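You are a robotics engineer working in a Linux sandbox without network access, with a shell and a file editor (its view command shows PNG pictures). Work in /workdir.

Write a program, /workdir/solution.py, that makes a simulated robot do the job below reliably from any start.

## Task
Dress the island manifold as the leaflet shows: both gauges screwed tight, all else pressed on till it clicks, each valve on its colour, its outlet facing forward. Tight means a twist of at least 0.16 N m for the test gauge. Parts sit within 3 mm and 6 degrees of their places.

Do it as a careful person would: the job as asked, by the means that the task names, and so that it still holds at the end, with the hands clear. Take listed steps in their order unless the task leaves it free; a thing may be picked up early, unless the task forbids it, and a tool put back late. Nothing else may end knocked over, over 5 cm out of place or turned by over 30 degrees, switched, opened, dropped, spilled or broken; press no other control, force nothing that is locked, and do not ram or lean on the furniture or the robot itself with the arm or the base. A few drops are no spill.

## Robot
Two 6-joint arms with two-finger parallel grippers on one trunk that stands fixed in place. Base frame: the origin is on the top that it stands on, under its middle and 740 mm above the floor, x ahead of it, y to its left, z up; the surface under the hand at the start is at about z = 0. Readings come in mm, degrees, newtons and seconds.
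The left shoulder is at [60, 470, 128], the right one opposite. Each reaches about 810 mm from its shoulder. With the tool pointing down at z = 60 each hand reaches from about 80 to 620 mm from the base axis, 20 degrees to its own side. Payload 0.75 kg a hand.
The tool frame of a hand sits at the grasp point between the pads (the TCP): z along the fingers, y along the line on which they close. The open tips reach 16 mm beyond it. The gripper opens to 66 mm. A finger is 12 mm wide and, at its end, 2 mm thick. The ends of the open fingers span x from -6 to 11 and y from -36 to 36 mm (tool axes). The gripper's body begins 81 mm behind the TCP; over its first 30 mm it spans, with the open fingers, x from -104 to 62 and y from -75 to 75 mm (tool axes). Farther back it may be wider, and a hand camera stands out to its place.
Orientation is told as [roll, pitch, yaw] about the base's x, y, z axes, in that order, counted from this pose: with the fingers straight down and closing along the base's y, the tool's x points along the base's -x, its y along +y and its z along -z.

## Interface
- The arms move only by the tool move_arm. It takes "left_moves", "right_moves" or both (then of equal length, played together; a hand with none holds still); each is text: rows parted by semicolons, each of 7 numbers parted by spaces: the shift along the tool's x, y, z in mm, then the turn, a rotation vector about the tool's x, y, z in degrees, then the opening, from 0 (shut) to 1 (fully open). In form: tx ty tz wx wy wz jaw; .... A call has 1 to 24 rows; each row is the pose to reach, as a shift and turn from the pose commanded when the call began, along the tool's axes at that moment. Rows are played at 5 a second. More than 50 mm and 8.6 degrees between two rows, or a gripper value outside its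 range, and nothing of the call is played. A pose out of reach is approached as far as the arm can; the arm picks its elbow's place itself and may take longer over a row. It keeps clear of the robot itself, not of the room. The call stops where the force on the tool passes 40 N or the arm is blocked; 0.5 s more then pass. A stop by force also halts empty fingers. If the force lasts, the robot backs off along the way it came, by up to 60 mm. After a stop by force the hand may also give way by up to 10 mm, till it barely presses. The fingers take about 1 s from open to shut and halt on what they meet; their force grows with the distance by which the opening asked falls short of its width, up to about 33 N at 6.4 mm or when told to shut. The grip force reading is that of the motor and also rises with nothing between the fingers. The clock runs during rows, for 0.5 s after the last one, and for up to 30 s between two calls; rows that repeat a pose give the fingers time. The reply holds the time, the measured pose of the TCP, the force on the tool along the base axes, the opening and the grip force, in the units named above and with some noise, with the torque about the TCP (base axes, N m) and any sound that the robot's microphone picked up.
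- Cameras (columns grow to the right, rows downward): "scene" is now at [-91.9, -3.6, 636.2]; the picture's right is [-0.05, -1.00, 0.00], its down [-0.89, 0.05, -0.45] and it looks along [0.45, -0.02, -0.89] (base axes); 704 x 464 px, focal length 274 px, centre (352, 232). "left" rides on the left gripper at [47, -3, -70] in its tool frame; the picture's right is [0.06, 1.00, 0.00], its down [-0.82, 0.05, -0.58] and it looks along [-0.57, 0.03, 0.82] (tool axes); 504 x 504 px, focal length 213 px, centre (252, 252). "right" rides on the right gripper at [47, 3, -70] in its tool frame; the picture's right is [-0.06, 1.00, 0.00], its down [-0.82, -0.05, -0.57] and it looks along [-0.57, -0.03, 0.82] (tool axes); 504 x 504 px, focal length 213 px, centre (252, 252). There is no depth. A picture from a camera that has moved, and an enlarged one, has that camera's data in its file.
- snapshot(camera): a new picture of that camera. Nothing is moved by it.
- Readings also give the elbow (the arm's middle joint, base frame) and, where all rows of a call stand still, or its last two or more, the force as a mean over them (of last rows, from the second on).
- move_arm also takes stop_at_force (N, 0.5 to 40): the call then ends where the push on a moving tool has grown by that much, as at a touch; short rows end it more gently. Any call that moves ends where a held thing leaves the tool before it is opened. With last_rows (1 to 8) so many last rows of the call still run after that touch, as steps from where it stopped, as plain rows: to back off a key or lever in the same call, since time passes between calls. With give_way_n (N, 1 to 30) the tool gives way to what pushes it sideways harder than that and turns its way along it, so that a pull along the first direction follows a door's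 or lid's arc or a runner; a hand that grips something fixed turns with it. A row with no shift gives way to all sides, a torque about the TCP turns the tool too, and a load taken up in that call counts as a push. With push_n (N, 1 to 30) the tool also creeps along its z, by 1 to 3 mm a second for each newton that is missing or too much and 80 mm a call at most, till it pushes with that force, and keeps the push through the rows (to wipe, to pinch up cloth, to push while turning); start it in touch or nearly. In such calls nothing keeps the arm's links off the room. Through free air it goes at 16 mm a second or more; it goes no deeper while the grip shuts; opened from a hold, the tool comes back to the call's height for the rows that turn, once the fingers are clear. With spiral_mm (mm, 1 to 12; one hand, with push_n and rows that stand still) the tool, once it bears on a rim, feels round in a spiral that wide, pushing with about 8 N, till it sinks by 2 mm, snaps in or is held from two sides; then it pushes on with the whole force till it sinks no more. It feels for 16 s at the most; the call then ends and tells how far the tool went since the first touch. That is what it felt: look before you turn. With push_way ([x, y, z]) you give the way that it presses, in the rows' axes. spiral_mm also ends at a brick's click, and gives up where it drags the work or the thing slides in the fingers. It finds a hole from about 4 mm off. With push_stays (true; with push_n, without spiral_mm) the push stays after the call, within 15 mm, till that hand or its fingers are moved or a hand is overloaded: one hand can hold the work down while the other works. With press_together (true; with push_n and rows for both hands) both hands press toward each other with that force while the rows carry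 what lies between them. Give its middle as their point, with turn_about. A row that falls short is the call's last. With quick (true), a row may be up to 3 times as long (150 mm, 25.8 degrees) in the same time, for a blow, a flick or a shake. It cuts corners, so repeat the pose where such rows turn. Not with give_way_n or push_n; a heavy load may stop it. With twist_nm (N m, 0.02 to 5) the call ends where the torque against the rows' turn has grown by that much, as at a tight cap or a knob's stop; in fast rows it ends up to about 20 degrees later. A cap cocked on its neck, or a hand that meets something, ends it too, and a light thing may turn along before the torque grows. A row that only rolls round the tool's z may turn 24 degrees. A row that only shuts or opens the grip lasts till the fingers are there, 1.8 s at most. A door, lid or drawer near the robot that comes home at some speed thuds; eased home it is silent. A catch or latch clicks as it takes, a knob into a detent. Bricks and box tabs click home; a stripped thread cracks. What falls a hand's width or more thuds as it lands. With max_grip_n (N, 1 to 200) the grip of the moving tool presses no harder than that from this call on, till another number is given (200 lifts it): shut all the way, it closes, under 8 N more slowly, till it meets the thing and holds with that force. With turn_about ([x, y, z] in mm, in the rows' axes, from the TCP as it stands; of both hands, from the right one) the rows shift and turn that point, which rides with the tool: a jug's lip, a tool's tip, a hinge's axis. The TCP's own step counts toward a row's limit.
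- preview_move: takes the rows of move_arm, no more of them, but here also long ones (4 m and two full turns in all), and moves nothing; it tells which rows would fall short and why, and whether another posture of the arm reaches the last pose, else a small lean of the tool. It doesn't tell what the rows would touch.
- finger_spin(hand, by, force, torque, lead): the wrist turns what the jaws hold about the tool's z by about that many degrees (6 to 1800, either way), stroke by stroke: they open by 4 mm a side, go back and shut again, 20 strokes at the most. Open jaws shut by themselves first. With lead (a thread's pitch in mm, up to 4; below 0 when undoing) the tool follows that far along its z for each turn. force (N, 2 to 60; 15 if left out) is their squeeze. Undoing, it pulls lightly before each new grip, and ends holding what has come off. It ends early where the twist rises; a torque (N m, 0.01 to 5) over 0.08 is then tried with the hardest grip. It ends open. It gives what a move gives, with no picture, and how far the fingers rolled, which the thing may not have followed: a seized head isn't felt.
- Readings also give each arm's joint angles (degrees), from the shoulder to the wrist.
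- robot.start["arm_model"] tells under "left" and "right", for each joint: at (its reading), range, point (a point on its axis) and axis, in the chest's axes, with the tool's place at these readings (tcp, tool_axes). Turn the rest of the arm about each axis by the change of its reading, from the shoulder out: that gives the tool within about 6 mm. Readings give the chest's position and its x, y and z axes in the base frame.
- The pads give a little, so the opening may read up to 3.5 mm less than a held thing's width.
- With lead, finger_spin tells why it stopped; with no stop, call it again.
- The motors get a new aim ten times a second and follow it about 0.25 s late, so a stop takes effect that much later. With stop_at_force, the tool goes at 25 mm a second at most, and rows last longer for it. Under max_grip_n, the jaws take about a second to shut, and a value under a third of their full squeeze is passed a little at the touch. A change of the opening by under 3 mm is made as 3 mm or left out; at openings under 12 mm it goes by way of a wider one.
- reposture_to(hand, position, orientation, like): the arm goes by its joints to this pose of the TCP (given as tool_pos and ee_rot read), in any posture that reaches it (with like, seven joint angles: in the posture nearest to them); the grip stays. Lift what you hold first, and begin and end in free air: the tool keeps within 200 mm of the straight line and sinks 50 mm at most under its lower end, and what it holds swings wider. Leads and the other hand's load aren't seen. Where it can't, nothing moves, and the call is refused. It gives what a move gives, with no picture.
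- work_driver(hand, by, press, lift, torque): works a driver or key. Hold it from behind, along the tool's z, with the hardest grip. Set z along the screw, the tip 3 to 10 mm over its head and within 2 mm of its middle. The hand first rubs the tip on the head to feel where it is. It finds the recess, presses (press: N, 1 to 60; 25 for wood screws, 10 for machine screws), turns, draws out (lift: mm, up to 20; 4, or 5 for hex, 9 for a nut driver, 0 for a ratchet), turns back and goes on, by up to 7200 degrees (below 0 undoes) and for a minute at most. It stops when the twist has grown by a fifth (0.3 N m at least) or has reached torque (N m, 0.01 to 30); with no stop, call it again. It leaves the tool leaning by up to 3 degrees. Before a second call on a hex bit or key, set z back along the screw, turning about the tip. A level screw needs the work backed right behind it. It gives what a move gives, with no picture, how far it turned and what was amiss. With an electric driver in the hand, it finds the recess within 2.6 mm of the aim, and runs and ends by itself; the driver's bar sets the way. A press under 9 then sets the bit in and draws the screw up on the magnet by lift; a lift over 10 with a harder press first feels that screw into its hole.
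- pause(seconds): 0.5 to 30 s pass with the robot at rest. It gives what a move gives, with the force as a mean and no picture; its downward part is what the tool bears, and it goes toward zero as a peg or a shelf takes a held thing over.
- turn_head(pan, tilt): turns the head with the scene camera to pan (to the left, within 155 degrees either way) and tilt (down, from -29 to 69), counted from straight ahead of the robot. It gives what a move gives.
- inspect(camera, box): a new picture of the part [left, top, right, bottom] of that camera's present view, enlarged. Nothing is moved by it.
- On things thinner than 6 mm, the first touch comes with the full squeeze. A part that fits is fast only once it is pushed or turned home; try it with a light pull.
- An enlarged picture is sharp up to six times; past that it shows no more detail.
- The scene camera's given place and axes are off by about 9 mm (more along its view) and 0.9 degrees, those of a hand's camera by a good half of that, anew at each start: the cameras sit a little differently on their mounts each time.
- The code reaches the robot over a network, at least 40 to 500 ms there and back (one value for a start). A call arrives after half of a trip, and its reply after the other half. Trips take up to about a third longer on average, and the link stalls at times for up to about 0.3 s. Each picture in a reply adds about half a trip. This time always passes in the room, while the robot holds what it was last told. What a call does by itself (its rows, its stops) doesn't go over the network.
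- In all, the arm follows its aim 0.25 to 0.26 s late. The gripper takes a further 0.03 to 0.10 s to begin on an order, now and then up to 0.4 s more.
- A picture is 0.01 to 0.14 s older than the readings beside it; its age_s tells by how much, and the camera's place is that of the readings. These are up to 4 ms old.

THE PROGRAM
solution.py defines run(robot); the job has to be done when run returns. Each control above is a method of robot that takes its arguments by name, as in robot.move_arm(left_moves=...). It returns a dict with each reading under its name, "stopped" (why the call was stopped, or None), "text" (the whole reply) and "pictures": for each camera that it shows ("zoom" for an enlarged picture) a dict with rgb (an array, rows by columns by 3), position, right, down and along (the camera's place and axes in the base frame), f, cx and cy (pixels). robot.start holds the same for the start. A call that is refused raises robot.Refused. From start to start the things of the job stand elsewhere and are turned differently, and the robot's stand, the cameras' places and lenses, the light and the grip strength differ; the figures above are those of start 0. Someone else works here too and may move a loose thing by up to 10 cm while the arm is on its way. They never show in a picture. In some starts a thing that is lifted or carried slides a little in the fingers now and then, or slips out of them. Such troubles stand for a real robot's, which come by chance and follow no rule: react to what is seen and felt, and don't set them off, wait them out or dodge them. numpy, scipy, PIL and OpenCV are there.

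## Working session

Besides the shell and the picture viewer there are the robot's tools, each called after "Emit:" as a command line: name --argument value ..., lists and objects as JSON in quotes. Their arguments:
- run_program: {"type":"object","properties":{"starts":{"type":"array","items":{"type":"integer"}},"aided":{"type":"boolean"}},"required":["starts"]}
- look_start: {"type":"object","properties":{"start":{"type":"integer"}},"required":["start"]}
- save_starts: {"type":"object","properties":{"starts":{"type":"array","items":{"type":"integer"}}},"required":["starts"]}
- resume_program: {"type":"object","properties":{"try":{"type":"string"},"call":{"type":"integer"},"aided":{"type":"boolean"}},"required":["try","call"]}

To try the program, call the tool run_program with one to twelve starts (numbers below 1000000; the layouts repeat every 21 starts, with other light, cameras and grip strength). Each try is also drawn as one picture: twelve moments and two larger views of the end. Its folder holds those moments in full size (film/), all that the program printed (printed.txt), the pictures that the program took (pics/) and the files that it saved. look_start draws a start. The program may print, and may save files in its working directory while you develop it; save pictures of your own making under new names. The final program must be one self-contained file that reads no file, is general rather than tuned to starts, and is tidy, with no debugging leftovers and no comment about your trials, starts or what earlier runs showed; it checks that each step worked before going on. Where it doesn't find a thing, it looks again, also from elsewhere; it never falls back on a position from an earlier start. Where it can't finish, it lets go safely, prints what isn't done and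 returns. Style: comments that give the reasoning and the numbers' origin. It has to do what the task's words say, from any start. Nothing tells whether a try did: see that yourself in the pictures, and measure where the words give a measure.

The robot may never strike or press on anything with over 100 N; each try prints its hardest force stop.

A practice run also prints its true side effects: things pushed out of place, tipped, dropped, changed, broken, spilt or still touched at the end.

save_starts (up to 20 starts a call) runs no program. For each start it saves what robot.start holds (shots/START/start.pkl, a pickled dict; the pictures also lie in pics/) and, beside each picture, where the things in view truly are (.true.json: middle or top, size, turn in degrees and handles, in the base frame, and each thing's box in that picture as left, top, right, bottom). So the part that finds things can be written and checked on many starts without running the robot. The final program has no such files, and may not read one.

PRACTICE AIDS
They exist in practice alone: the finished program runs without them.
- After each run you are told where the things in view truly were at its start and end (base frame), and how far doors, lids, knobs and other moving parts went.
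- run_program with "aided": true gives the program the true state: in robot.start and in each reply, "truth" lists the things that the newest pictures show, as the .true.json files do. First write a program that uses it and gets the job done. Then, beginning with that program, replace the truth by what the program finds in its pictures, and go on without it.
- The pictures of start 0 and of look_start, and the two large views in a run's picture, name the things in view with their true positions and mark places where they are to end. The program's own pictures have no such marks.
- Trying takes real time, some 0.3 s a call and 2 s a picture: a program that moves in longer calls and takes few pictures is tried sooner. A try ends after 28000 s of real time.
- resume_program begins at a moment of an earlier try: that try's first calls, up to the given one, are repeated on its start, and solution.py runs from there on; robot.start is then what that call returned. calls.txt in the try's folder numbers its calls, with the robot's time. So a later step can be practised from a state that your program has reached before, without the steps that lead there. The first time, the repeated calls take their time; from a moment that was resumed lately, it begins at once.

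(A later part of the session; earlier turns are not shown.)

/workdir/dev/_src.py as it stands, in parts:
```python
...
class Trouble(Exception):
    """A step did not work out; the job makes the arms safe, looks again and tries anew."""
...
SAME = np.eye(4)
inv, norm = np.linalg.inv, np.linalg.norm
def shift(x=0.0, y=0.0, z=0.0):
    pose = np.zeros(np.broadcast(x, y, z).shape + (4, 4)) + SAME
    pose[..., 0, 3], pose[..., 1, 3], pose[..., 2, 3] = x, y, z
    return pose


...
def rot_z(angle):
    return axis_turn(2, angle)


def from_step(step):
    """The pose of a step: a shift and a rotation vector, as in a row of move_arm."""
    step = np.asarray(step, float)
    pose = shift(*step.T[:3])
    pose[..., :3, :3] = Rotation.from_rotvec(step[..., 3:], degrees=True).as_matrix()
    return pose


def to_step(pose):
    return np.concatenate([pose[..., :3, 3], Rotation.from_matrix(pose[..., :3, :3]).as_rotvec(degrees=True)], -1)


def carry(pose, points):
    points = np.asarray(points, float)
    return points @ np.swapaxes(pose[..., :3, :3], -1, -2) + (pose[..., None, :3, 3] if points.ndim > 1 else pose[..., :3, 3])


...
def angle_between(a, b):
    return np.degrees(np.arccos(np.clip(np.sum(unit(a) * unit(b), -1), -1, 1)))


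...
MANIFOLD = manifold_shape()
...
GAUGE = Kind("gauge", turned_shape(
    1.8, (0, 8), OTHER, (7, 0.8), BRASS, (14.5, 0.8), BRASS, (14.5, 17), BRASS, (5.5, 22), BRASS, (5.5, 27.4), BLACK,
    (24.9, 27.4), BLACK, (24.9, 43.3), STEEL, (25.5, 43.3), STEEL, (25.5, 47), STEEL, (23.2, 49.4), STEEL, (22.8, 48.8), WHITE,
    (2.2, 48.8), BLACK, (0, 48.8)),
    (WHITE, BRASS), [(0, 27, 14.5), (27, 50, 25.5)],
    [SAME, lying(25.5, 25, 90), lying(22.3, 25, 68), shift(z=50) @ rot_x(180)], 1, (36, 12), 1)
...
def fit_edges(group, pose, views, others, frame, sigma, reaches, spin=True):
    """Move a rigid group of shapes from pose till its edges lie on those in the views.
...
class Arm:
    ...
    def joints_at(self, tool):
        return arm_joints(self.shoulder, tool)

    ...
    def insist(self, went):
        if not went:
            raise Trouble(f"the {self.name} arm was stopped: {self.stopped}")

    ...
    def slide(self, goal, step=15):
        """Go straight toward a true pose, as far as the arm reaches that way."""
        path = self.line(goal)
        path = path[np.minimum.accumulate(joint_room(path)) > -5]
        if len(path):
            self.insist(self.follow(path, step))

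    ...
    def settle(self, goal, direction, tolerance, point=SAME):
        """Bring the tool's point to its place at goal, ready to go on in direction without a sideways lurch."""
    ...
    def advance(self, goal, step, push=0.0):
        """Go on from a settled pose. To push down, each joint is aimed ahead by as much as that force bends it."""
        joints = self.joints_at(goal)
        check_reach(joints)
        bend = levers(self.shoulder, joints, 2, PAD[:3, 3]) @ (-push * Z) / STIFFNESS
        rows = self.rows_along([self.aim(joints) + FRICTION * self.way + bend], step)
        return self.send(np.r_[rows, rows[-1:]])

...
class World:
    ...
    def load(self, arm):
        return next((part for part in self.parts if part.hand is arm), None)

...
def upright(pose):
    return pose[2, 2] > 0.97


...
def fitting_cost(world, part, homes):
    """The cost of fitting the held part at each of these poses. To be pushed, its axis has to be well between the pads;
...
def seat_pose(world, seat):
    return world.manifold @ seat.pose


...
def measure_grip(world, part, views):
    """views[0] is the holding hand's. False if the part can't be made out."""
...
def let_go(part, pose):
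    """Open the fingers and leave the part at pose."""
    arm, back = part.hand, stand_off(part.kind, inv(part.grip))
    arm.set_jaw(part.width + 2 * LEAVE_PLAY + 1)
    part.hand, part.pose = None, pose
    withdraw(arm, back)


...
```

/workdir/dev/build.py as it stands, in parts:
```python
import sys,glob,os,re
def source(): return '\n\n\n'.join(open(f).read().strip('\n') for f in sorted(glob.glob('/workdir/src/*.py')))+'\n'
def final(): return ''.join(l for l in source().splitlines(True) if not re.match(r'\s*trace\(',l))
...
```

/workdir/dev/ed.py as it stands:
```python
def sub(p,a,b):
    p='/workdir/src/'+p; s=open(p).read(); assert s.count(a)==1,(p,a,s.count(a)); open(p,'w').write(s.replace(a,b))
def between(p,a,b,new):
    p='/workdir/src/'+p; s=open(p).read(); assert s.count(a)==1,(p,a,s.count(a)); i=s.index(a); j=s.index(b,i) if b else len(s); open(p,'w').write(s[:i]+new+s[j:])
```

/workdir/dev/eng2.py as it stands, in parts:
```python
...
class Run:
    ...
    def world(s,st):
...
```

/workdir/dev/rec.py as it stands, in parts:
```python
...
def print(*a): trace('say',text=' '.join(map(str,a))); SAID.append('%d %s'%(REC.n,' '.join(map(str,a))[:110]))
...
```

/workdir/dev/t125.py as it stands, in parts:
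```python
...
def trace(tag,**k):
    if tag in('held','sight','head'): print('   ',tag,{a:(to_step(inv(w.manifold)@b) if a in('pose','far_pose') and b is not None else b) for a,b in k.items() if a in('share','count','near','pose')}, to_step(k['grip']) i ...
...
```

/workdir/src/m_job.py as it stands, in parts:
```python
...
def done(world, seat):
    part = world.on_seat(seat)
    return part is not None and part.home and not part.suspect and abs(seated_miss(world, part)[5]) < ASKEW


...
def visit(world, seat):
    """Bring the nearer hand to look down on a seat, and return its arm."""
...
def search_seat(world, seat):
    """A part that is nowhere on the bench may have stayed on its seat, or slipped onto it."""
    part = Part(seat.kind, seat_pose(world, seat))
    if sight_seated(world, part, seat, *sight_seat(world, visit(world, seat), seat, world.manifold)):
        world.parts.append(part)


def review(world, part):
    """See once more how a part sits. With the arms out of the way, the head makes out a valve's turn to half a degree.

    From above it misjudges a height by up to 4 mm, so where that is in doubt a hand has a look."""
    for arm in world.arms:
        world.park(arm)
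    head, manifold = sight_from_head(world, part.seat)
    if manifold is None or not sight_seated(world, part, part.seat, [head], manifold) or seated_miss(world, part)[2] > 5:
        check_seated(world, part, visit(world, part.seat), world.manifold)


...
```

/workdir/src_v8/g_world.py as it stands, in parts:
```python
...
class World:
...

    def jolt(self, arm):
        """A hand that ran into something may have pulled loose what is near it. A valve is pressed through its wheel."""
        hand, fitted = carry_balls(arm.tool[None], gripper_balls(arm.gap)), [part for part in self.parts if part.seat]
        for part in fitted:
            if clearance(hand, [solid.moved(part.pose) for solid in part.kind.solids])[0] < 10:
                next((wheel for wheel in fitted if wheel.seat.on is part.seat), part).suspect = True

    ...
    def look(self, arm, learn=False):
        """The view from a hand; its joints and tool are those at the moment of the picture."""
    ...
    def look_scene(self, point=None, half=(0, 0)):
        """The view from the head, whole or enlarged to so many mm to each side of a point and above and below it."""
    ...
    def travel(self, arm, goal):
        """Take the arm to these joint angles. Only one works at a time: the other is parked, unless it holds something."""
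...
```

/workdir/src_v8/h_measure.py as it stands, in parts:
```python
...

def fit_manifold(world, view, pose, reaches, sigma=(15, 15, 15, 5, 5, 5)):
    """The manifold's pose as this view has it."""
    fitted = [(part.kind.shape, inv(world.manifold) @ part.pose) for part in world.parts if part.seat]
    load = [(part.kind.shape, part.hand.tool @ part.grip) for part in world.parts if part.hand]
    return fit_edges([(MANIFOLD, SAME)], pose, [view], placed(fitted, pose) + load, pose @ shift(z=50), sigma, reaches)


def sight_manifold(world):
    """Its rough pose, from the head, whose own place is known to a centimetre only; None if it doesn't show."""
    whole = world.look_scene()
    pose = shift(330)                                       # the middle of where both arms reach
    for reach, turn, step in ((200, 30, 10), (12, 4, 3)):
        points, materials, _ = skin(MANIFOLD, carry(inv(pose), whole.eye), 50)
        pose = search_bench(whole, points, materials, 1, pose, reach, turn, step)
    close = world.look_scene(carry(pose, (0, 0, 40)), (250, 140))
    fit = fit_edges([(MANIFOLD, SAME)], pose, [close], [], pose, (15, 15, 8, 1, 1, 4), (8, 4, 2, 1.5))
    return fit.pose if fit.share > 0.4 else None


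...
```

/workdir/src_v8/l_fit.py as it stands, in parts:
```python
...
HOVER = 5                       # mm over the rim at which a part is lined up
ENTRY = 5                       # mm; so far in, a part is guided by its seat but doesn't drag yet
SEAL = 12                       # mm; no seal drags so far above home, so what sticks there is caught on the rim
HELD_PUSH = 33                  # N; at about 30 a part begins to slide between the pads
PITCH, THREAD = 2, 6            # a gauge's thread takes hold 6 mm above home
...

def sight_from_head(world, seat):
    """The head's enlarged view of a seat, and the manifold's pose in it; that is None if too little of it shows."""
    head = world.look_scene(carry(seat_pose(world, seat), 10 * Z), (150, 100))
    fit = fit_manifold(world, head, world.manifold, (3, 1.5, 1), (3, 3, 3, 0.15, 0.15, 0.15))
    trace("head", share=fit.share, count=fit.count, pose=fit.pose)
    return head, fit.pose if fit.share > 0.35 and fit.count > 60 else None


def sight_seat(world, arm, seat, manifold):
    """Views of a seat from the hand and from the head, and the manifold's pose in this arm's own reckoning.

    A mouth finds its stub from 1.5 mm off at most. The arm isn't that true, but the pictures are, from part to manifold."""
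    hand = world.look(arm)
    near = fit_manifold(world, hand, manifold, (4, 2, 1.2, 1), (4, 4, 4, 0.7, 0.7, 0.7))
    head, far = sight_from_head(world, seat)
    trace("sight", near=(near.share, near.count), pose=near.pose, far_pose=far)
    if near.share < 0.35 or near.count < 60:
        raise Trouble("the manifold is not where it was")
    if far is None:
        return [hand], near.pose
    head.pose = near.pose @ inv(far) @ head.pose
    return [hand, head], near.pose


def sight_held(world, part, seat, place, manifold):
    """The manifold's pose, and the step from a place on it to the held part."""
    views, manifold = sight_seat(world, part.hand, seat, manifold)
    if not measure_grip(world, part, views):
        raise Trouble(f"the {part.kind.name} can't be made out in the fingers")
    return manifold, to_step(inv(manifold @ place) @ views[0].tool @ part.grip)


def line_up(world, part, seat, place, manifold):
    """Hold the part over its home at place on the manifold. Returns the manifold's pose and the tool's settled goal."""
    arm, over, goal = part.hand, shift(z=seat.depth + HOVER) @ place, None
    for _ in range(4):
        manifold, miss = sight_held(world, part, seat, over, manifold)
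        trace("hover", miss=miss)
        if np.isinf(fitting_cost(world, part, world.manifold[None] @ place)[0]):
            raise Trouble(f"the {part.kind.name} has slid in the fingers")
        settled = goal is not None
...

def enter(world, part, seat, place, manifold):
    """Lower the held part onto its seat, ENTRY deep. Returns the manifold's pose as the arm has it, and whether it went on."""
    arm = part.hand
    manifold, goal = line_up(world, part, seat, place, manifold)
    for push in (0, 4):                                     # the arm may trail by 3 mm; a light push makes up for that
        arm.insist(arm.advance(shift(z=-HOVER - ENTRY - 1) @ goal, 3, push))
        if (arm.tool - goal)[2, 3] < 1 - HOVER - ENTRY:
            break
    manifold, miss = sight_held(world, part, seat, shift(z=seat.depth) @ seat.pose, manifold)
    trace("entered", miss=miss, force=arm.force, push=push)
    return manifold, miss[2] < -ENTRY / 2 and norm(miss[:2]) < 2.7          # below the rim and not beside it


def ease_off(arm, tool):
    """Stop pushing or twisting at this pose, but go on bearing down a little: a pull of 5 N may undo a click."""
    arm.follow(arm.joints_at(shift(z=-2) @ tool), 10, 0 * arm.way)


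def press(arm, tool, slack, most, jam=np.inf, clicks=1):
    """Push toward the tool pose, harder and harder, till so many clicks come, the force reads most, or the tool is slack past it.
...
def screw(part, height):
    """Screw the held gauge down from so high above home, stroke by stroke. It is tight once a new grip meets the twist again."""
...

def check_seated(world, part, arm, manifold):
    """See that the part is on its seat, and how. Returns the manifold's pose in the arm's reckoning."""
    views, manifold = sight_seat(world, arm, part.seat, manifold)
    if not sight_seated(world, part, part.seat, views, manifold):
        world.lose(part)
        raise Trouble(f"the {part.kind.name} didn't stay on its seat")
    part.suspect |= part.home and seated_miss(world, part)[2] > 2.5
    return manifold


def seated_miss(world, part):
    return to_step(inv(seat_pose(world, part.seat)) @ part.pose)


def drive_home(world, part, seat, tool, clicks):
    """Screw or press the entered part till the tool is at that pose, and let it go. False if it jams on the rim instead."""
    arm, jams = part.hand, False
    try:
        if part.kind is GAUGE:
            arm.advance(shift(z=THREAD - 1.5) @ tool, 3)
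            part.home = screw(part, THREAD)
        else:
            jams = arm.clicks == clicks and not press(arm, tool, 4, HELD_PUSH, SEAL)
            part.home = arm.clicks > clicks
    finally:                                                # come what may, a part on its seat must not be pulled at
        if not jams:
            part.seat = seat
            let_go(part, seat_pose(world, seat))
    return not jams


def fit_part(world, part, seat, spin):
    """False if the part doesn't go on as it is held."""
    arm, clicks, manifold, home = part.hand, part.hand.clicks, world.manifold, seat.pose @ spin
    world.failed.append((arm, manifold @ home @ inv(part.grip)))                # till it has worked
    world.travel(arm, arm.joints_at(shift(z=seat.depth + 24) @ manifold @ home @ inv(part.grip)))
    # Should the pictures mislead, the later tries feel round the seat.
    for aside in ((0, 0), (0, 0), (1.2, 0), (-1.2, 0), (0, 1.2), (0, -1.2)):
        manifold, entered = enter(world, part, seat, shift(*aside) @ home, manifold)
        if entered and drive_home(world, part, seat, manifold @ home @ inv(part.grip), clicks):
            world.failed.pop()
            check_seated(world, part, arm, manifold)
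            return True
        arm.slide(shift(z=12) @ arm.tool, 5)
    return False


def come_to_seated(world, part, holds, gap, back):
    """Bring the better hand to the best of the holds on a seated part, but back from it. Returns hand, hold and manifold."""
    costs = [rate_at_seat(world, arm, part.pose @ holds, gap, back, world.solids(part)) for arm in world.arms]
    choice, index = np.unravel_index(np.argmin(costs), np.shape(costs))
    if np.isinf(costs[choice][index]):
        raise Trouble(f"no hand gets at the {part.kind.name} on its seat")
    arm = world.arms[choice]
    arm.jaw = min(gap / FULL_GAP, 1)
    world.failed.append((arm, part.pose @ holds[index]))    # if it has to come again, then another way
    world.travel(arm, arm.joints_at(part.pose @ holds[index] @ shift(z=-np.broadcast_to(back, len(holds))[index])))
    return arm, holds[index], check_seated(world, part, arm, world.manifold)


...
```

```bash
cd /workdir/dev; python3 - <<'E'
from ed import *
between('l_fit.py','def drive_home(','def fit_part(','''def drive_home(world, part, seat, manifold, tool, clicks):
    """Screw or press the entered part till the tool is at that pose, and let it go. False if it was only on the rim."""
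    arm, stays = part.hand, True
    try:
        if part.kind is GAUGE:
            arm.advance(shift(z=THREAD - 1.5) @ tool, 3)
            part.home = screw(part, THREAD)
        else:
            sank = arm.clicks > clicks or press(arm, tool, 4, HELD_PUSH, SEAL)
            stays = part.home = arm.clicks > clicks
            if sank and not stays:                          # a part that swings aside in the fingers lets the hand sink too
                stays = sight_entered(world, part, seat, manifold)[1]
    finally:                                                # come what may, a part on its seat must not be pulled at
        if stays:
            part.seat = seat
            let_go(part, seat_pose(world, seat))
    return stays


''')
sub('l_fit.py','drive_home(world, part, seat, manifold @ home','drive_home(world, part, seat, manifold, manifold @ home')
between('l_fit.py','def enter(','def ease_off(','''def sight_entered(world, part, seat, manifold):
    """The manifold's pose, and whether the held part is on its seat: below the rim, not beside it, and upright."""
    manifold, miss = sight_held(world, part, seat, shift(z=seat.depth) @ seat.pose, manifold)
    lean = angle_between(from_step(miss)[:3, 2], Z)
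    trace("entered", miss=miss, force=part.hand.force, lean=lean, push=0)
    return manifold, miss[2] < -ENTRY / 2 and norm(miss[:2]) < 2.7 and lean < 12


def enter(world, part, seat, place, manifold):
    """Lower the held part onto its seat, ENTRY deep. Returns the manifold's pose as the arm has it, and whether it went on."""
    arm = part.hand
    manifold, goal = line_up(world, part, seat, place, manifold)
    for push in (0, 4):                                     # the arm may trail by 3 mm; a light push makes up for that
        arm.insist(arm.advance(shift(z=-HOVER - ENTRY - 1) @ goal, 3, push))
        if (arm.tool - goal)[2, 3] < 1 - HOVER - ENTRY:
            break
    return sight_entered(world, part, seat, manifold)


''')
E
python3 - <<'E'
import pickle,numpy as np
from scipy.spatial.transform import Rotation as Ro
rows=pickle.load(open('/tmp/fits.pkl','rb'))
for name in('handwheel','valve','arrester','cap','pipe','gauge'):
    l=[np.degrees(np.arccos(Ro.from_rotvec(e['miss'][3:],degrees=True).as_matrix()[2,2])) for r in rows if name in r['kind'] for e in r['ev'] if e['tag']=='entered']
    print(name,np.percentile(l,[50,90,98,100]).round(1))
E
```

```text
handwheel [0.7 1.5 2.4 6.7]
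valve [0.5 1.2 2.1 2.4]
arrester [0.4 1.1 1.6 2.2]
cap [0.8 2.  3.  3.1]
pipe [0.3 0.4 0.7 1. ]
gauge [0.3 0.6 1.1 1.5]
```

```bash
cat /tmp/t128.txt
```

```text
pipe
  O   24 mean [ 0.08 -0.12 -1.65  0.08 -0.15  0.82] std [0.65 0.33 0.44 0.21 0.29] lat pct [0.66 1.1  1.33]
  A   24 mean [ 0.05 -0.12 -1.5   0.05 -0.12  0.92] std [0.52 0.3  0.36 0.2  0.2 ] lat pct [0.58 0.82 1.04]
  AB  24 mean [ 0.01 -0.14 -1.42  0.05 -0.09  0.88] std [0.49 0.28 0.32 0.17 0.14] lat pct [0.54 0.76 1.08]
  H   24 mean [ 0.08 -0.14 -1.72  0.05 -0.12  1.06] std [0.5  0.29 0.31 0.2  0.2 ] lat pct [0.55 0.82 1.05]
  HB  24 mean [ 0.02 -0.17 -1.66  0.05 -0.09  1.04] std [0.49 0.28 0.24 0.17 0.14] lat pct [0.55 0.82 1.05]
cap
  O   11 mean [ 0.38 -0.27 -0.71  0.35 -0.59  0.77] std [0.41 0.15 0.57 0.23 0.58] lat pct [0.6  0.98 1.12]
  A   11 mean [ 0.37 -0.26 -0.69  0.35 -0.56  0.83] std [0.41 0.15 0.55 0.22 0.54] lat pct [0.6  0.96 1.07]
  AB  11 mean [ 0.11 -0.18 -0.33  0.15 -0.21  0.82] std [0.23 0.12 0.4  0.22 0.23] lat pct [0.28 0.53 0.56]
  H   11 mean [ 0.37 -0.26 -0.69  0.35 -0.56  0.85] std [0.41 0.15 0.55 0.22 0.54] lat pct [0.6  0.96 1.07]
  HB  11 mean [ 0.11 -0.18 -0.33  0.15 -0.21  0.81] std [0.23 0.12 0.4  0.22 0.23] lat pct [0.28 0.53 0.56]
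arrester
  O   24 mean [ 0.69  0.03 -1.16  0.03 -0.04  0.94] std [0.55 0.16 0.76 0.3  0.32] lat pct [0.56 1.61 1.88]
  A   24 mean [ 0.63 -0.   -1.11  0.06 -0.    1.15] std [0.34 0.15 0.52 0.32 0.21] lat pct [0.67 1.11 1.19]
  AB  24 mean [ 0.61 -0.   -1.08  0.07  0.    1.17] std [0.31 0.15 0.5  0.26 0.18] lat pct [0.65 0.96 1.16]
  H   24 mean [ 0.63  0.02 -1.13  0.06 -0.    1.37] std [0.35 0.15 0.45 0.32 0.21] lat pct [0.7  1.12 1.17]
  HB  24 mean [ 0.61  0.02 -1.09  0.07  0.    1.39] std [0.32 0.15 0.44 0.26 0.18] lat pct [0.63 0.96 1.19]
valve
  O   58 mean [-0.06  0.04 -0.38  0.22 -0.13  1.07] std [0.59 0.5  0.77 0.23 0.4 ] lat pct [0.5  1.08 3.  ]
  A   58 mean [-0.16  0.04 -0.27  0.19 -0.07  1.53] std [0.55 0.4  0.79 0.21 0.2 ] lat pct [0.43 1.11 2.06]
  AB  58 mean [-0.15  0.05 -0.3   0.14 -0.05  1.51] std [0.52 0.4  0.78 0.16 0.15] lat pct [0.45 1.08 2.18]
  H   58 mean [-0.25  0.06  0.11  0.19 -0.07  1.96] std [0.48 0.38 0.61 0.21 0.2 ] lat pct [0.42 1.09 2.06]
  HB  58 mean [-0.22  0.06  0.08  0.14 -0.05  1.98] std [0.46 0.38 0.61 0.16 0.15] lat pct [0.39 0.99 2.18]
handwheel
  O   59 mean [ 0.24  0.1  -0.97  0.31 -0.17  1.06] std [0.57 0.52 0.7  0.33 0.4 ] lat pct [0.57 1.23 2.19]
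  A   59 mean [ 0.17  0.04 -0.84  0.14 -0.09  1.96] std [0.51 0.51 0.53 0.22 0.2 ] lat pct [0.56 1.26 1.48]
  AB  59 mean [ 0.16  0.04 -0.84  0.12 -0.07  1.94] std [0.5  0.51 0.52 0.19 0.18] lat pct [0.55 1.23 1.47]
  H   59 mean [ 0.18  0.05 -0.3   0.14 -0.09  2.88] std [0.44 0.47 0.41 0.22 0.2 ] lat pct [0.45 1.09 1.47]
  HB  59 mean [ 0.17  0.05 -0.3   0.12 -0.07  2.74] std [0.42 0.47 0.39 0.19 0.18] lat pct [0.45 1.05 1.46]
```

```bash
cd /workdir/dev; export OMP_NUM_THREADS=1 OPENBLAS_NUM_THREADS=1
python3 - <<'E'
from ed import *
between('h_measure.py','def fit_manifold(','def sight_manifold(','''def fit_manifold(world, view, pose, reaches, sigma=(15, 15, 15, 5, 5, 5), seat=None):
    """The manifold's pose as this view has it. The tubes alone tell its lean poorly, so the tall parts that are home count
    with it; but not the one on seat, which is to be measured against it."""
    group, others = [(MANIFOLD, SAME)], []
    for part in world.parts:
        if part.hand:
            others.append((part.kind.shape, part.hand.tool @ part.grip))
        elif part.home and not part.suspect and part.seat is not seat:
            group.append((part.kind.shape, part.seat.pose @ rot_z(world.seated_miss(part)[5])))
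        elif part.seat:
            others.append((part.kind.shape, pose @ inv(world.manifold) @ part.pose))
    return fit_edges(group, pose, [view], others, pose @ shift(z=50), sigma, reaches)


''')
sub('g_world.py','''    def jolt(self, arm):''','''    def seated_miss(self, part):
        """The step from a seated part's home to where it was last seen."""
        return to_step(inv(self.manifold @ part.seat.pose) @ part.pose)

    def jolt(self, arm):''')
between('l_fit.py','def seated_miss(','def drive_home(','')
import re
for f in 'l_fit.py','m_job.py':
    p='/workdir/src/'+f; s=open(p).read()
    s=s.replace('seated_miss(world, part)','world.seated_miss(part)'); open(p,'w').write(s)
between('l_fit.py','def sight_from_head(','def ease_off(','''def sight_from_head(world, seat):
    """The head's enlarged view of a seat, and the manifold's pose in it; that is None if too little of it shows."""
    head = world.look_scene(carry(seat_pose(world, seat), 10 * Z), (150, 100))
    fit = fit_manifold(world, head, world.manifold, (3, 1.5, 1), (3, 3, 3, 0.15, 0.15, 0.15), seat)
    trace("head", share=fit.share, count=fit.count, pose=fit.pose)
    return head, fit.pose if fit.share > 0.35 and fit.count > 60 else None


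def sight_seat(world, arm, seat):
    """Views of a seat from the hand and from the head, and the manifold's pose in this arm's own reckoning.

    A mouth finds its stub from 1.5 mm off at most. The arm isn't that true, but the pictures are, from part to manifold."""
    hand = world.look(arm)
    near = fit_manifold(world, hand, world.manifold, (4, 2, 1.2, 1), (3, 3, 3, 0.3, 0.3, 0.5), seat)
    head, far = sight_from_head(world, seat)
    trace("sight", near=(near.share, near.count), pose=near.pose, far_pose=far)
    if near.share < 0.35 or near.count < 60:
        raise Trouble("the manifold is not where it was")
    if far is None:
        return [hand], near.pose
    head.pose = near.pose @ inv(far) @ head.pose
    return [hand, head], near.pose


def sight_held(world, part, seat, place):
    """The manifold's pose, and the step from a place on it to the held part."""
    views, manifold = sight_seat(world, part.hand, seat)
    if not measure_grip(world, part, views):
        raise Trouble(f"the {part.kind.name} can't be made out in the fingers")
    return manifold, to_step(inv(manifold @ place) @ views[0].tool @ part.grip)


def line_up(world, part, seat, place):
    """Hold the part over its home at place on the manifold. Returns the tool's settled goal."""
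    arm, over, goal = part.hand, shift(z=seat.depth + HOVER) @ place, None
    for _ in range(4):
        manifold, miss = sight_held(world, part, seat, over)
        trace("hover", miss=miss)
        if np.isinf(fitting_cost(world, part, world.manifold[None] @ place)[0]):
            raise Trouble(f"the {part.kind.name} has slid in the fingers")
        settled = goal is not None
        if not settled or norm(miss[:2]) > 0.5 or abs(miss[2]) > 2.5 or norm(miss[3:]) > 1.5:
            goal = manifold @ over @ inv(part.grip)
            arm.settle(goal, -Z, 0.45, part.grip)
        if settled and norm(miss[:3]) < 2.5:                # so short a step is as sure by the readings as by new pictures
            break
    return goal


def sight_entered(world, part, seat):
    """The manifold's pose, and whether the held part is on its seat: below the rim, not beside it, and upright."""
    manifold, miss = sight_held(world, part, seat, shift(z=seat.depth) @ seat.pose)
    trace("entered", miss=miss, force=part.hand.force, push=0)
    return manifold, miss[2] < -ENTRY / 2 and norm(miss[:2]) < 2.7 and angle_between(from_step(miss)[:3, 2], Z) < 12


def enter(world, part, seat, place):
    """Lower the held part onto its seat, ENTRY deep. Returns the manifold's pose as the arm has it, and whether it went on."""
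    arm, goal = part.hand, line_up(world, part, seat, place)
    for push in (0, 4):                                     # the arm may trail by 3 mm; a light push makes up for that
        arm.insist(arm.advance(shift(z=-HOVER - ENTRY - 1) @ goal, 3, push))
        if (arm.tool - goal)[2, 3] < 1 - HOVER - ENTRY:
            break
    return sight_entered(world, part, seat)


''')
sub('l_fit.py','def check_seated(world, part, arm, manifold):','def check_seated(world, part, arm):')
sub('l_fit.py','sight_seat(world, arm, part.seat, manifold)','sight_seat(world, arm, part.seat)')
sub('l_fit.py','def drive_home(world, part, seat, manifold, tool, clicks)','def drive_home(world, part, seat, tool, clicks)')
sub('l_fit.py','sight_entered(world, part, seat, manifold)[1]','sight_entered(world, part, seat)[1]')
between('l_fit.py','def fit_part(','def come_to_seated(','''def fit_part(world, part, seat, spin):
    """False if the part doesn't go on as it is held."""
    arm, clicks, home = part.hand, part.hand.clicks, seat.pose @ spin
    tool = world.manifold @ home @ inv(part.grip)
    world.failed.append((arm, tool))                        # till it has worked
    world.travel(arm, arm.joints_at(shift(z=seat.depth + 24) @ tool))
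    # Should the pictures mislead, the later tries feel round the seat.
    for aside in ((0, 0), (0, 0), (1.2, 0), (-1.2, 0), (0, 1.2), (0, -1.2)):
        manifold, entered = enter(world, part, seat, shift(*aside) @ home)
        if entered and drive_home(world, part, seat, manifold @ home @ inv(part.grip), clicks):
            world.failed.pop()
            check_seated(world, part, arm)
            return True
        arm.slide(shift(z=12) @ arm.tool, 5)
    return False


''')
p='/workdir/src/l_fit.py'; s=open(p).read()
s=s.replace('check_seated(world, part, arm, world.manifold)','check_seated(world, part, arm)').replace('check_seated(world, part, arm, manifold)','check_seated(world, part, arm)'); open(p,'w').write(s)
sub('m_job.py','sight_seat(world, visit(world, seat), seat, world.manifold)','sight_seat(world, visit(world, seat), seat)')
sub('m_job.py','visit(world, part.seat), world.manifold)','visit(world, part.seat))')
E
sed -n '/^def sight_seated/,$p' ../src/l_fit.py; python3 build.py final; python3 lint.py 130; grep -n "seated_miss" ../src/*.py
```

```text
def sight_seated(world, part, seat, views, manifold):
    """Measure how a part sits on a seat, and note that as its pose. False if it isn't there."""
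    home, lift = manifold @ seat.pose, manifold @ inv(world.manifold)
    others = placed(world.things(part), lift)
    heights, yaws = grid(np.arange(0, seat.depth, 3), range(0, 360, 10) if part.kind.outlet else [0]).T
    poses, votes = home @ shift(z=heights) @ rot_z(yaws), -0.002 * heights
    for view in views:
        view.uncover()
        view.cover(others + view.screens, -5)
        votes = votes + [evidence(view, *skin_in_view(part.kind.shape, pose, view)[:2])[0].mean() for pose in poses]
    starts = [poses[votes.argmax()]] + [lift @ part.pose] * (part.seat is seat)
    fit = max((fit_kind(part.kind, start, views, others, home, (1, 1, 4, 2, 2, 8), (4, 2, 1.2, 1)) for start in starts),
              key=lambda found: found.count)
    miss = to_step(inv(home) @ fit.pose)
    trace("seated", kind=part.kind.name, share=fit.share, count=fit.count, miss=miss, votes=votes.max())
    if votes.max() < 0.1 or fit.share < 0.35 or fit.count < 30 or norm(miss[:2]) > 4:
        return False
    part.seat, part.pose = seat, seat_pose(world, seat) @ shift(z=max(miss[2], 0)) @ rot_z(miss[5] * bool(part.kind.outlet))
    return True


def check_seated(world, part, arm):
    """See that the part is on its seat, and how. Returns the manifold's pose in the arm's reckoning."""
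    views, manifold = sight_seat(world, arm, part.seat)
    if not sight_seated(world, part, part.seat, views, manifold):
        world.lose(part)
        raise Trouble(f"the {part.kind.name} didn't stay on its seat")
    part.suspect |= part.home and world.seated_miss(part)[2] > 2.5
    return manifold


def drive_home(world, part, seat, tool, clicks):
    """Screw or press the entered part till the tool is at that pose, and let it go. False if it was only on the rim."""
    arm, stays = part.hand, True
    try:
        if part.kind is GAUGE:
            arm.advance(shift(z=THREAD - 1.5) @ tool, 3)
            part.home = screw(part, THREAD)
        else:
            sank = arm.clicks > clicks or press(arm, tool, 4, HELD_PUSH, SEAL)
            stays = part.home = arm.clicks > clicks
            if sank and not stays:                          # a part that swings aside in the fingers lets the hand sink too
                stays = sight_entered(world, part, seat)[1]
    finally:                                                # come what may, a part on its seat must not be pulled at
        if stays:
            part.seat = seat
            let_go(part, seat_pose(world, seat))
    return stays


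def fit_part(world, part, seat, spin):
    """False if the part doesn't go on as it is held."""
    arm, clicks, home = part.hand, part.hand.clicks, seat.pose @ spin
    tool = world.manifold @ home @ inv(part.grip)
    world.failed.append((arm, tool))                        # till it has worked
    world.travel(arm, arm.joints_at(shift(z=seat.depth + 24) @ tool))
    # Should the pictures mislead, the later tries feel round the seat.
    for aside in ((0, 0), (0, 0), (1.2, 0), (-1.2, 0), (0, 1.2), (0, -1.2)):
        manifold, entered = enter(world, part, seat, shift(*aside) @ home)
        if entered and drive_home(world, part, seat, manifold @ home @ inv(part.grip), clicks):
            world.failed.pop()
            check_seated(world, part, arm)
            return True
        arm.slide(shift(z=12) @ arm.tool, 5)
    return False


def come_to_seated(world, part, holds, gap, back):
    """Bring the better hand to the best of the holds on a seated part, but back from it. Returns hand, hold and manifold."""
    costs = [rate_at_seat(world, arm, part.pose @ holds, gap, back, world.solids(part)) for arm in world.arms]
    choice, index = np.unravel_index(np.argmin(costs), np.shape(costs))
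    if np.isinf(costs[choice][index]):
        raise Trouble(f"no hand gets at the {part.kind.name} on its seat")
    arm = world.arms[choice]
    arm.jaw = min(gap / FULL_GAP, 1)
    world.failed.append((arm, part.pose @ holds[index]))    # if it has to come again, then another way
    world.travel(arm, arm.joints_at(part.pose @ holds[index] @ shift(z=-np.broadcast_to(back, len(holds))[index])))
    return arm, holds[index], check_seated(world, part, arm)


def press_on_top(world, part):
    """Press a part home with the fingertips: on a pipe's wall, beside a valve's spindle, or shut on anything else."""
    kind = part.kind
    height, gap = (51.8, 9) if kind.outlet else (kind.length, 17 * (kind in (RED_PIPE, BLUE_PIPE)))
    tilt, spin = grid(span(30, 10), range(0, 360, 15)).T
    holds = shift(z=height) @ rot_z(spin) @ rot_y(180 + tilt) @ shift(-3, 0, -16)
    arm, hold, manifold = come_to_seated(world, part, holds, gap, 45)
    tool = manifold @ inv(world.manifold) @ part.pose @ hold
    arm.settle(shift(z=kind.length - height + 8) @ tool, -Z, 0.7)
    clicks = arm.clicks
    arm.advance(tool, 4)
    press(arm, shift(z=-world.seated_miss(part)[2]) @ tool, 6, np.inf, clicks=2 if part.suspect and part.seat.on else 1)
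    part.home, part.suspect = part.home or arm.clicks > clicks, False
    arm.slide(shift(z=40) @ arm.tool)
    check_seated(world, part, arm)


def turn_seated(world, part):
    """Grip a seated part anew: a gauge to screw it on, a valve to turn its outlet forward."""
    grasps = grasps_of(part.kind)
    index = np.flatnonzero(grasps.fits & (grasps.on_hexagon | (part.kind is GAUGE)))
    width = grasps.width[index[0]]
    gap = width + 2 * LEAVE_PLAY + 2
    arm, hold, manifold = come_to_seated(world, part, grasps.holds[index], gap, grasps.back[index])
    pose = manifold @ inv(world.manifold) @ part.pose
    arm.settle(pose @ hold @ shift(z=14 - stand_off(part.kind, hold)), (pose @ hold)[:3, 2], 0.7)
    arm.insist(arm.advance(pose @ hold, 6))
    if not shut_on(part, Pick(0, arm, hold, width, gap), pose):
        raise Trouble(f"the fingers missed the {part.kind.name}")
    miss = world.seated_miss(part)
    try:
        if part.kind is GAUGE:
            part.home, part.suspect = screw(part, miss[2]), False
        else:
            straighten(part, -miss[5])
    finally:
        let_go(part, seat_pose(world, part.seat))
    check_seated(world, part, arm)
2645 lines
undefined []
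Counter({110: 132, 120: 119, 130: 9})
../src/g_world.py:71:    def seated_miss(self, part):
../src/h_measure.py:31:            group.append((part.kind.shape, part.seat.pose @ rot_z(world.seated_miss(part)[5])))
../src/l_fit.py:172:    part.suspect |= part.home and world.seated_miss(part)[2] > 2.5
../src/l_fit.py:236:    press(arm, shift(z=-world.seated_miss(part)[2]) @ tool, 6, np.inf, clicks=2 if part.suspect and part.seat.on else 1)
../src/l_fit.py:254:    miss = world.seated_miss(part)
../src/m_job.py:16:    return part is not None and part.home and not part.suspect and abs(world.seated_miss(part)[5]) < ASKEW
../src/m_job.py:83:    if manifold is None or not sight_seated(world, part, part.seat, [head], manifold) or world.seated_miss(part)[2] > 5:
```

```bash
cd /workdir; ls; cp -r src src_v9; md5sum solution.py final_v2.py; wc -l solution.py
```

```text
dev
final_v1.py
final_v2.py
pics
runs
shots
solution.py
src
src_v2
src_v3
src_v4
src_v5
src_v6
src_v7
src_v8
start0
0d7f78abcb5f1cbb4a3f3ef64641a0fb  solution.py
dc7cd547d934b22da64a859ec5edae95  final_v2.py
2644 solution.py
```

```bash
cd /workdir; diff -r src_v8 src | head -300
```

```text
diff -r src_v8/g_world.py src/g_world.py
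70a71,74
>     def seated_miss(self, part):
>         """The step from a seated part's home to where it was last seen."""
>         return to_step(inv(self.manifold @ part.seat.pose) @ part.pose)
> 
diff -r src_v8/h_measure.py src/h_measure.py
23,27c23,34
< def fit_manifold(world, view, pose, reaches, sigma=(15, 15, 15, 5, 5, 5)):
<     """The manifold's pose as this view has it."""
<     fitted = [(part.kind.shape, inv(world.manifold) @ part.pose) for part in world.parts if part.seat]
<     load = [(part.kind.shape, part.hand.tool @ part.grip) for part in world.parts if part.hand]
<     return fit_edges([(MANIFOLD, SAME)], pose, [view], placed(fitted, pose) + load, pose @ shift(z=50), sigma, reaches)
---
> def fit_manifold(world, view, pose, reaches, sigma=(15, 15, 15, 5, 5, 5), seat=None):
>     """The manifold's pose as this view has it. The tubes alone tell its lean poorly, so the tall parts that are home count
>     with it; but not the one on seat, which is to be measured against it."""
>     group, others = [(MANIFOLD, SAME)], []
>     for part in world.parts:
>         if part.hand:
>             others.append((part.kind.shape, part.hand.tool @ part.grip))
>         elif part.home and not part.suspect and part.seat is not seat:
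>             group.append((part.kind.shape, part.seat.pose @ rot_z(world.seated_miss(part)[5])))
>         elif part.seat:
>             others.append((part.kind.shape, pose @ inv(world.manifold) @ part.pose))
>     return fit_edges(group, pose, [view], others, pose @ shift(z=50), sigma, reaches)
diff -r src_v8/l_fit.py src/l_fit.py
19c19
<     fit = fit_manifold(world, head, world.manifold, (3, 1.5, 1), (3, 3, 3, 0.15, 0.15, 0.15))
---
>     fit = fit_manifold(world, head, world.manifold, (3, 1.5, 1), (3, 3, 3, 0.15, 0.15, 0.15), seat)
24c24
< def sight_seat(world, arm, seat, manifold):
---
> def sight_seat(world, arm, seat):
29c29
<     near = fit_manifold(world, hand, manifold, (4, 2, 1.2, 1), (4, 4, 4, 0.7, 0.7, 0.7))
---
>     near = fit_manifold(world, hand, world.manifold, (4, 2, 1.2, 1), (3, 3, 3, 0.3, 0.3, 0.5), seat)
40c40
< def sight_held(world, part, seat, place, manifold):
---
> def sight_held(world, part, seat, place):
42c42
<     views, manifold = sight_seat(world, part.hand, seat, manifold)
---
>     views, manifold = sight_seat(world, part.hand, seat)
48,49c48,49
< def line_up(world, part, seat, place, manifold):
<     """Hold the part over its home at place on the manifold. Returns the manifold's pose and the tool's settled goal."""
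---
> def line_up(world, part, seat, place):
>     """Hold the part over its home at place on the manifold. Returns the tool's settled goal."""
52c52
<         manifold, miss = sight_held(world, part, seat, over, manifold)
---
>         manifold, miss = sight_held(world, part, seat, over)
62c62
<     return manifold, goal
---
>     return goal
65c65,72
< def enter(world, part, seat, place, manifold):
---
> def sight_entered(world, part, seat):
>     """The manifold's pose, and whether the held part is on its seat: below the rim, not beside it, and upright."""
>     manifold, miss = sight_held(world, part, seat, shift(z=seat.depth) @ seat.pose)
>     trace("entered", miss=miss, force=part.hand.force, push=0)
>     return manifold, miss[2] < -ENTRY / 2 and norm(miss[:2]) < 2.7 and angle_between(from_step(miss)[:3, 2], Z) < 12
> 
> 
> def enter(world, part, seat, place):
67,68c74
<     arm = part.hand
<     manifold, goal = line_up(world, part, seat, place, manifold)
---
>     arm, goal = part.hand, line_up(world, part, seat, place)
73,75c79
<     manifold, miss = sight_held(world, part, seat, shift(z=seat.depth) @ seat.pose, manifold)
<     trace("entered", miss=miss, force=arm.force, push=push)
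<     return manifold, miss[2] < -ENTRY / 2 and norm(miss[:2]) < 2.7          # below the rim and not beside it
---
>     return sight_entered(world, part, seat)
162c166
< def check_seated(world, part, arm, manifold):
---
> def check_seated(world, part, arm):
164c168
<     views, manifold = sight_seat(world, arm, part.seat, manifold)
---
>     views, manifold = sight_seat(world, arm, part.seat)
168c172
<     part.suspect |= part.home and seated_miss(world, part)[2] > 2.5
---
>     part.suspect |= part.home and world.seated_miss(part)[2] > 2.5
172,175d175
< def seated_miss(world, part):
<     return to_step(inv(seat_pose(world, part.seat)) @ part.pose)
< 
< 
177,178c177,178
<     """Screw or press the entered part till the tool is at that pose, and let it go. False if it jams on the rim instead."""
<     arm, jams = part.hand, False
---
>     """Screw or press the entered part till the tool is at that pose, and let it go. False if it was only on the rim."""
>     arm, stays = part.hand, True
184,185c184,187
<             jams = arm.clicks == clicks and not press(arm, tool, 4, HELD_PUSH, SEAL)
<             part.home = arm.clicks > clicks
---
>             sank = arm.clicks > clicks or press(arm, tool, 4, HELD_PUSH, SEAL)
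>             stays = part.home = arm.clicks > clicks
>             if sank and not stays:                          # a part that swings aside in the fingers lets the hand sink too
>                 stays = sight_entered(world, part, seat)[1]
187c189
<         if not jams:
---
>         if stays:
190c192
<     return not jams
---
>     return stays
195,197c197,200
<     arm, clicks, manifold, home = part.hand, part.hand.clicks, world.manifold, seat.pose @ spin
<     world.failed.append((arm, manifold @ home @ inv(part.grip)))                # till it has worked
<     world.travel(arm, arm.joints_at(shift(z=seat.depth + 24) @ manifold @ home @ inv(part.grip)))
---
>     arm, clicks, home = part.hand, part.hand.clicks, seat.pose @ spin
>     tool = world.manifold @ home @ inv(part.grip)
>     world.failed.append((arm, tool))                        # till it has worked
>     world.travel(arm, arm.joints_at(shift(z=seat.depth + 24) @ tool))
200c203
<         manifold, entered = enter(world, part, seat, shift(*aside) @ home, manifold)
---
>         manifold, entered = enter(world, part, seat, shift(*aside) @ home)
203c206
<             check_seated(world, part, arm, manifold)
---
>             check_seated(world, part, arm)
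219c222
<     return arm, holds[index], check_seated(world, part, arm, world.manifold)
---
>     return arm, holds[index], check_seated(world, part, arm)
233c236
<     press(arm, shift(z=-seated_miss(world, part)[2]) @ tool, 6, np.inf, clicks=2 if part.suspect and part.seat.on else 1)
---
>     press(arm, shift(z=-world.seated_miss(part)[2]) @ tool, 6, np.inf, clicks=2 if part.suspect and part.seat.on else 1)
236c239
<     check_seated(world, part, arm, manifold)
---
>     check_seated(world, part, arm)
251c254
<     miss = seated_miss(world, part)
---
>     miss = world.seated_miss(part)
259c262
<     check_seated(world, part, arm, manifold)
---
>     check_seated(world, part, arm)
diff -r src_v8/m_job.py src/m_job.py
16c16
<     return part is not None and part.home and not part.suspect and abs(seated_miss(world, part)[5]) < ASKEW
---
>     return part is not None and part.home and not part.suspect and abs(world.seated_miss(part)[5]) < ASKEW
72c72
<     if sight_seated(world, part, seat, *sight_seat(world, visit(world, seat), seat, world.manifold)):
---
>     if sight_seated(world, part, seat, *sight_seat(world, visit(world, seat), seat)):
83,84c83,84
<     if manifold is None or not sight_seated(world, part, part.seat, [head], manifold) or seated_miss(world, part)[2] > 5:
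<         check_seated(world, part, visit(world, part.seat), world.manifold)
---
>     if manifold is None or not sight_seated(world, part, part.seat, [head], manifold) or world.seated_miss(part)[2] > 5:
>         check_seated(world, part, visit(world, part.seat))
```

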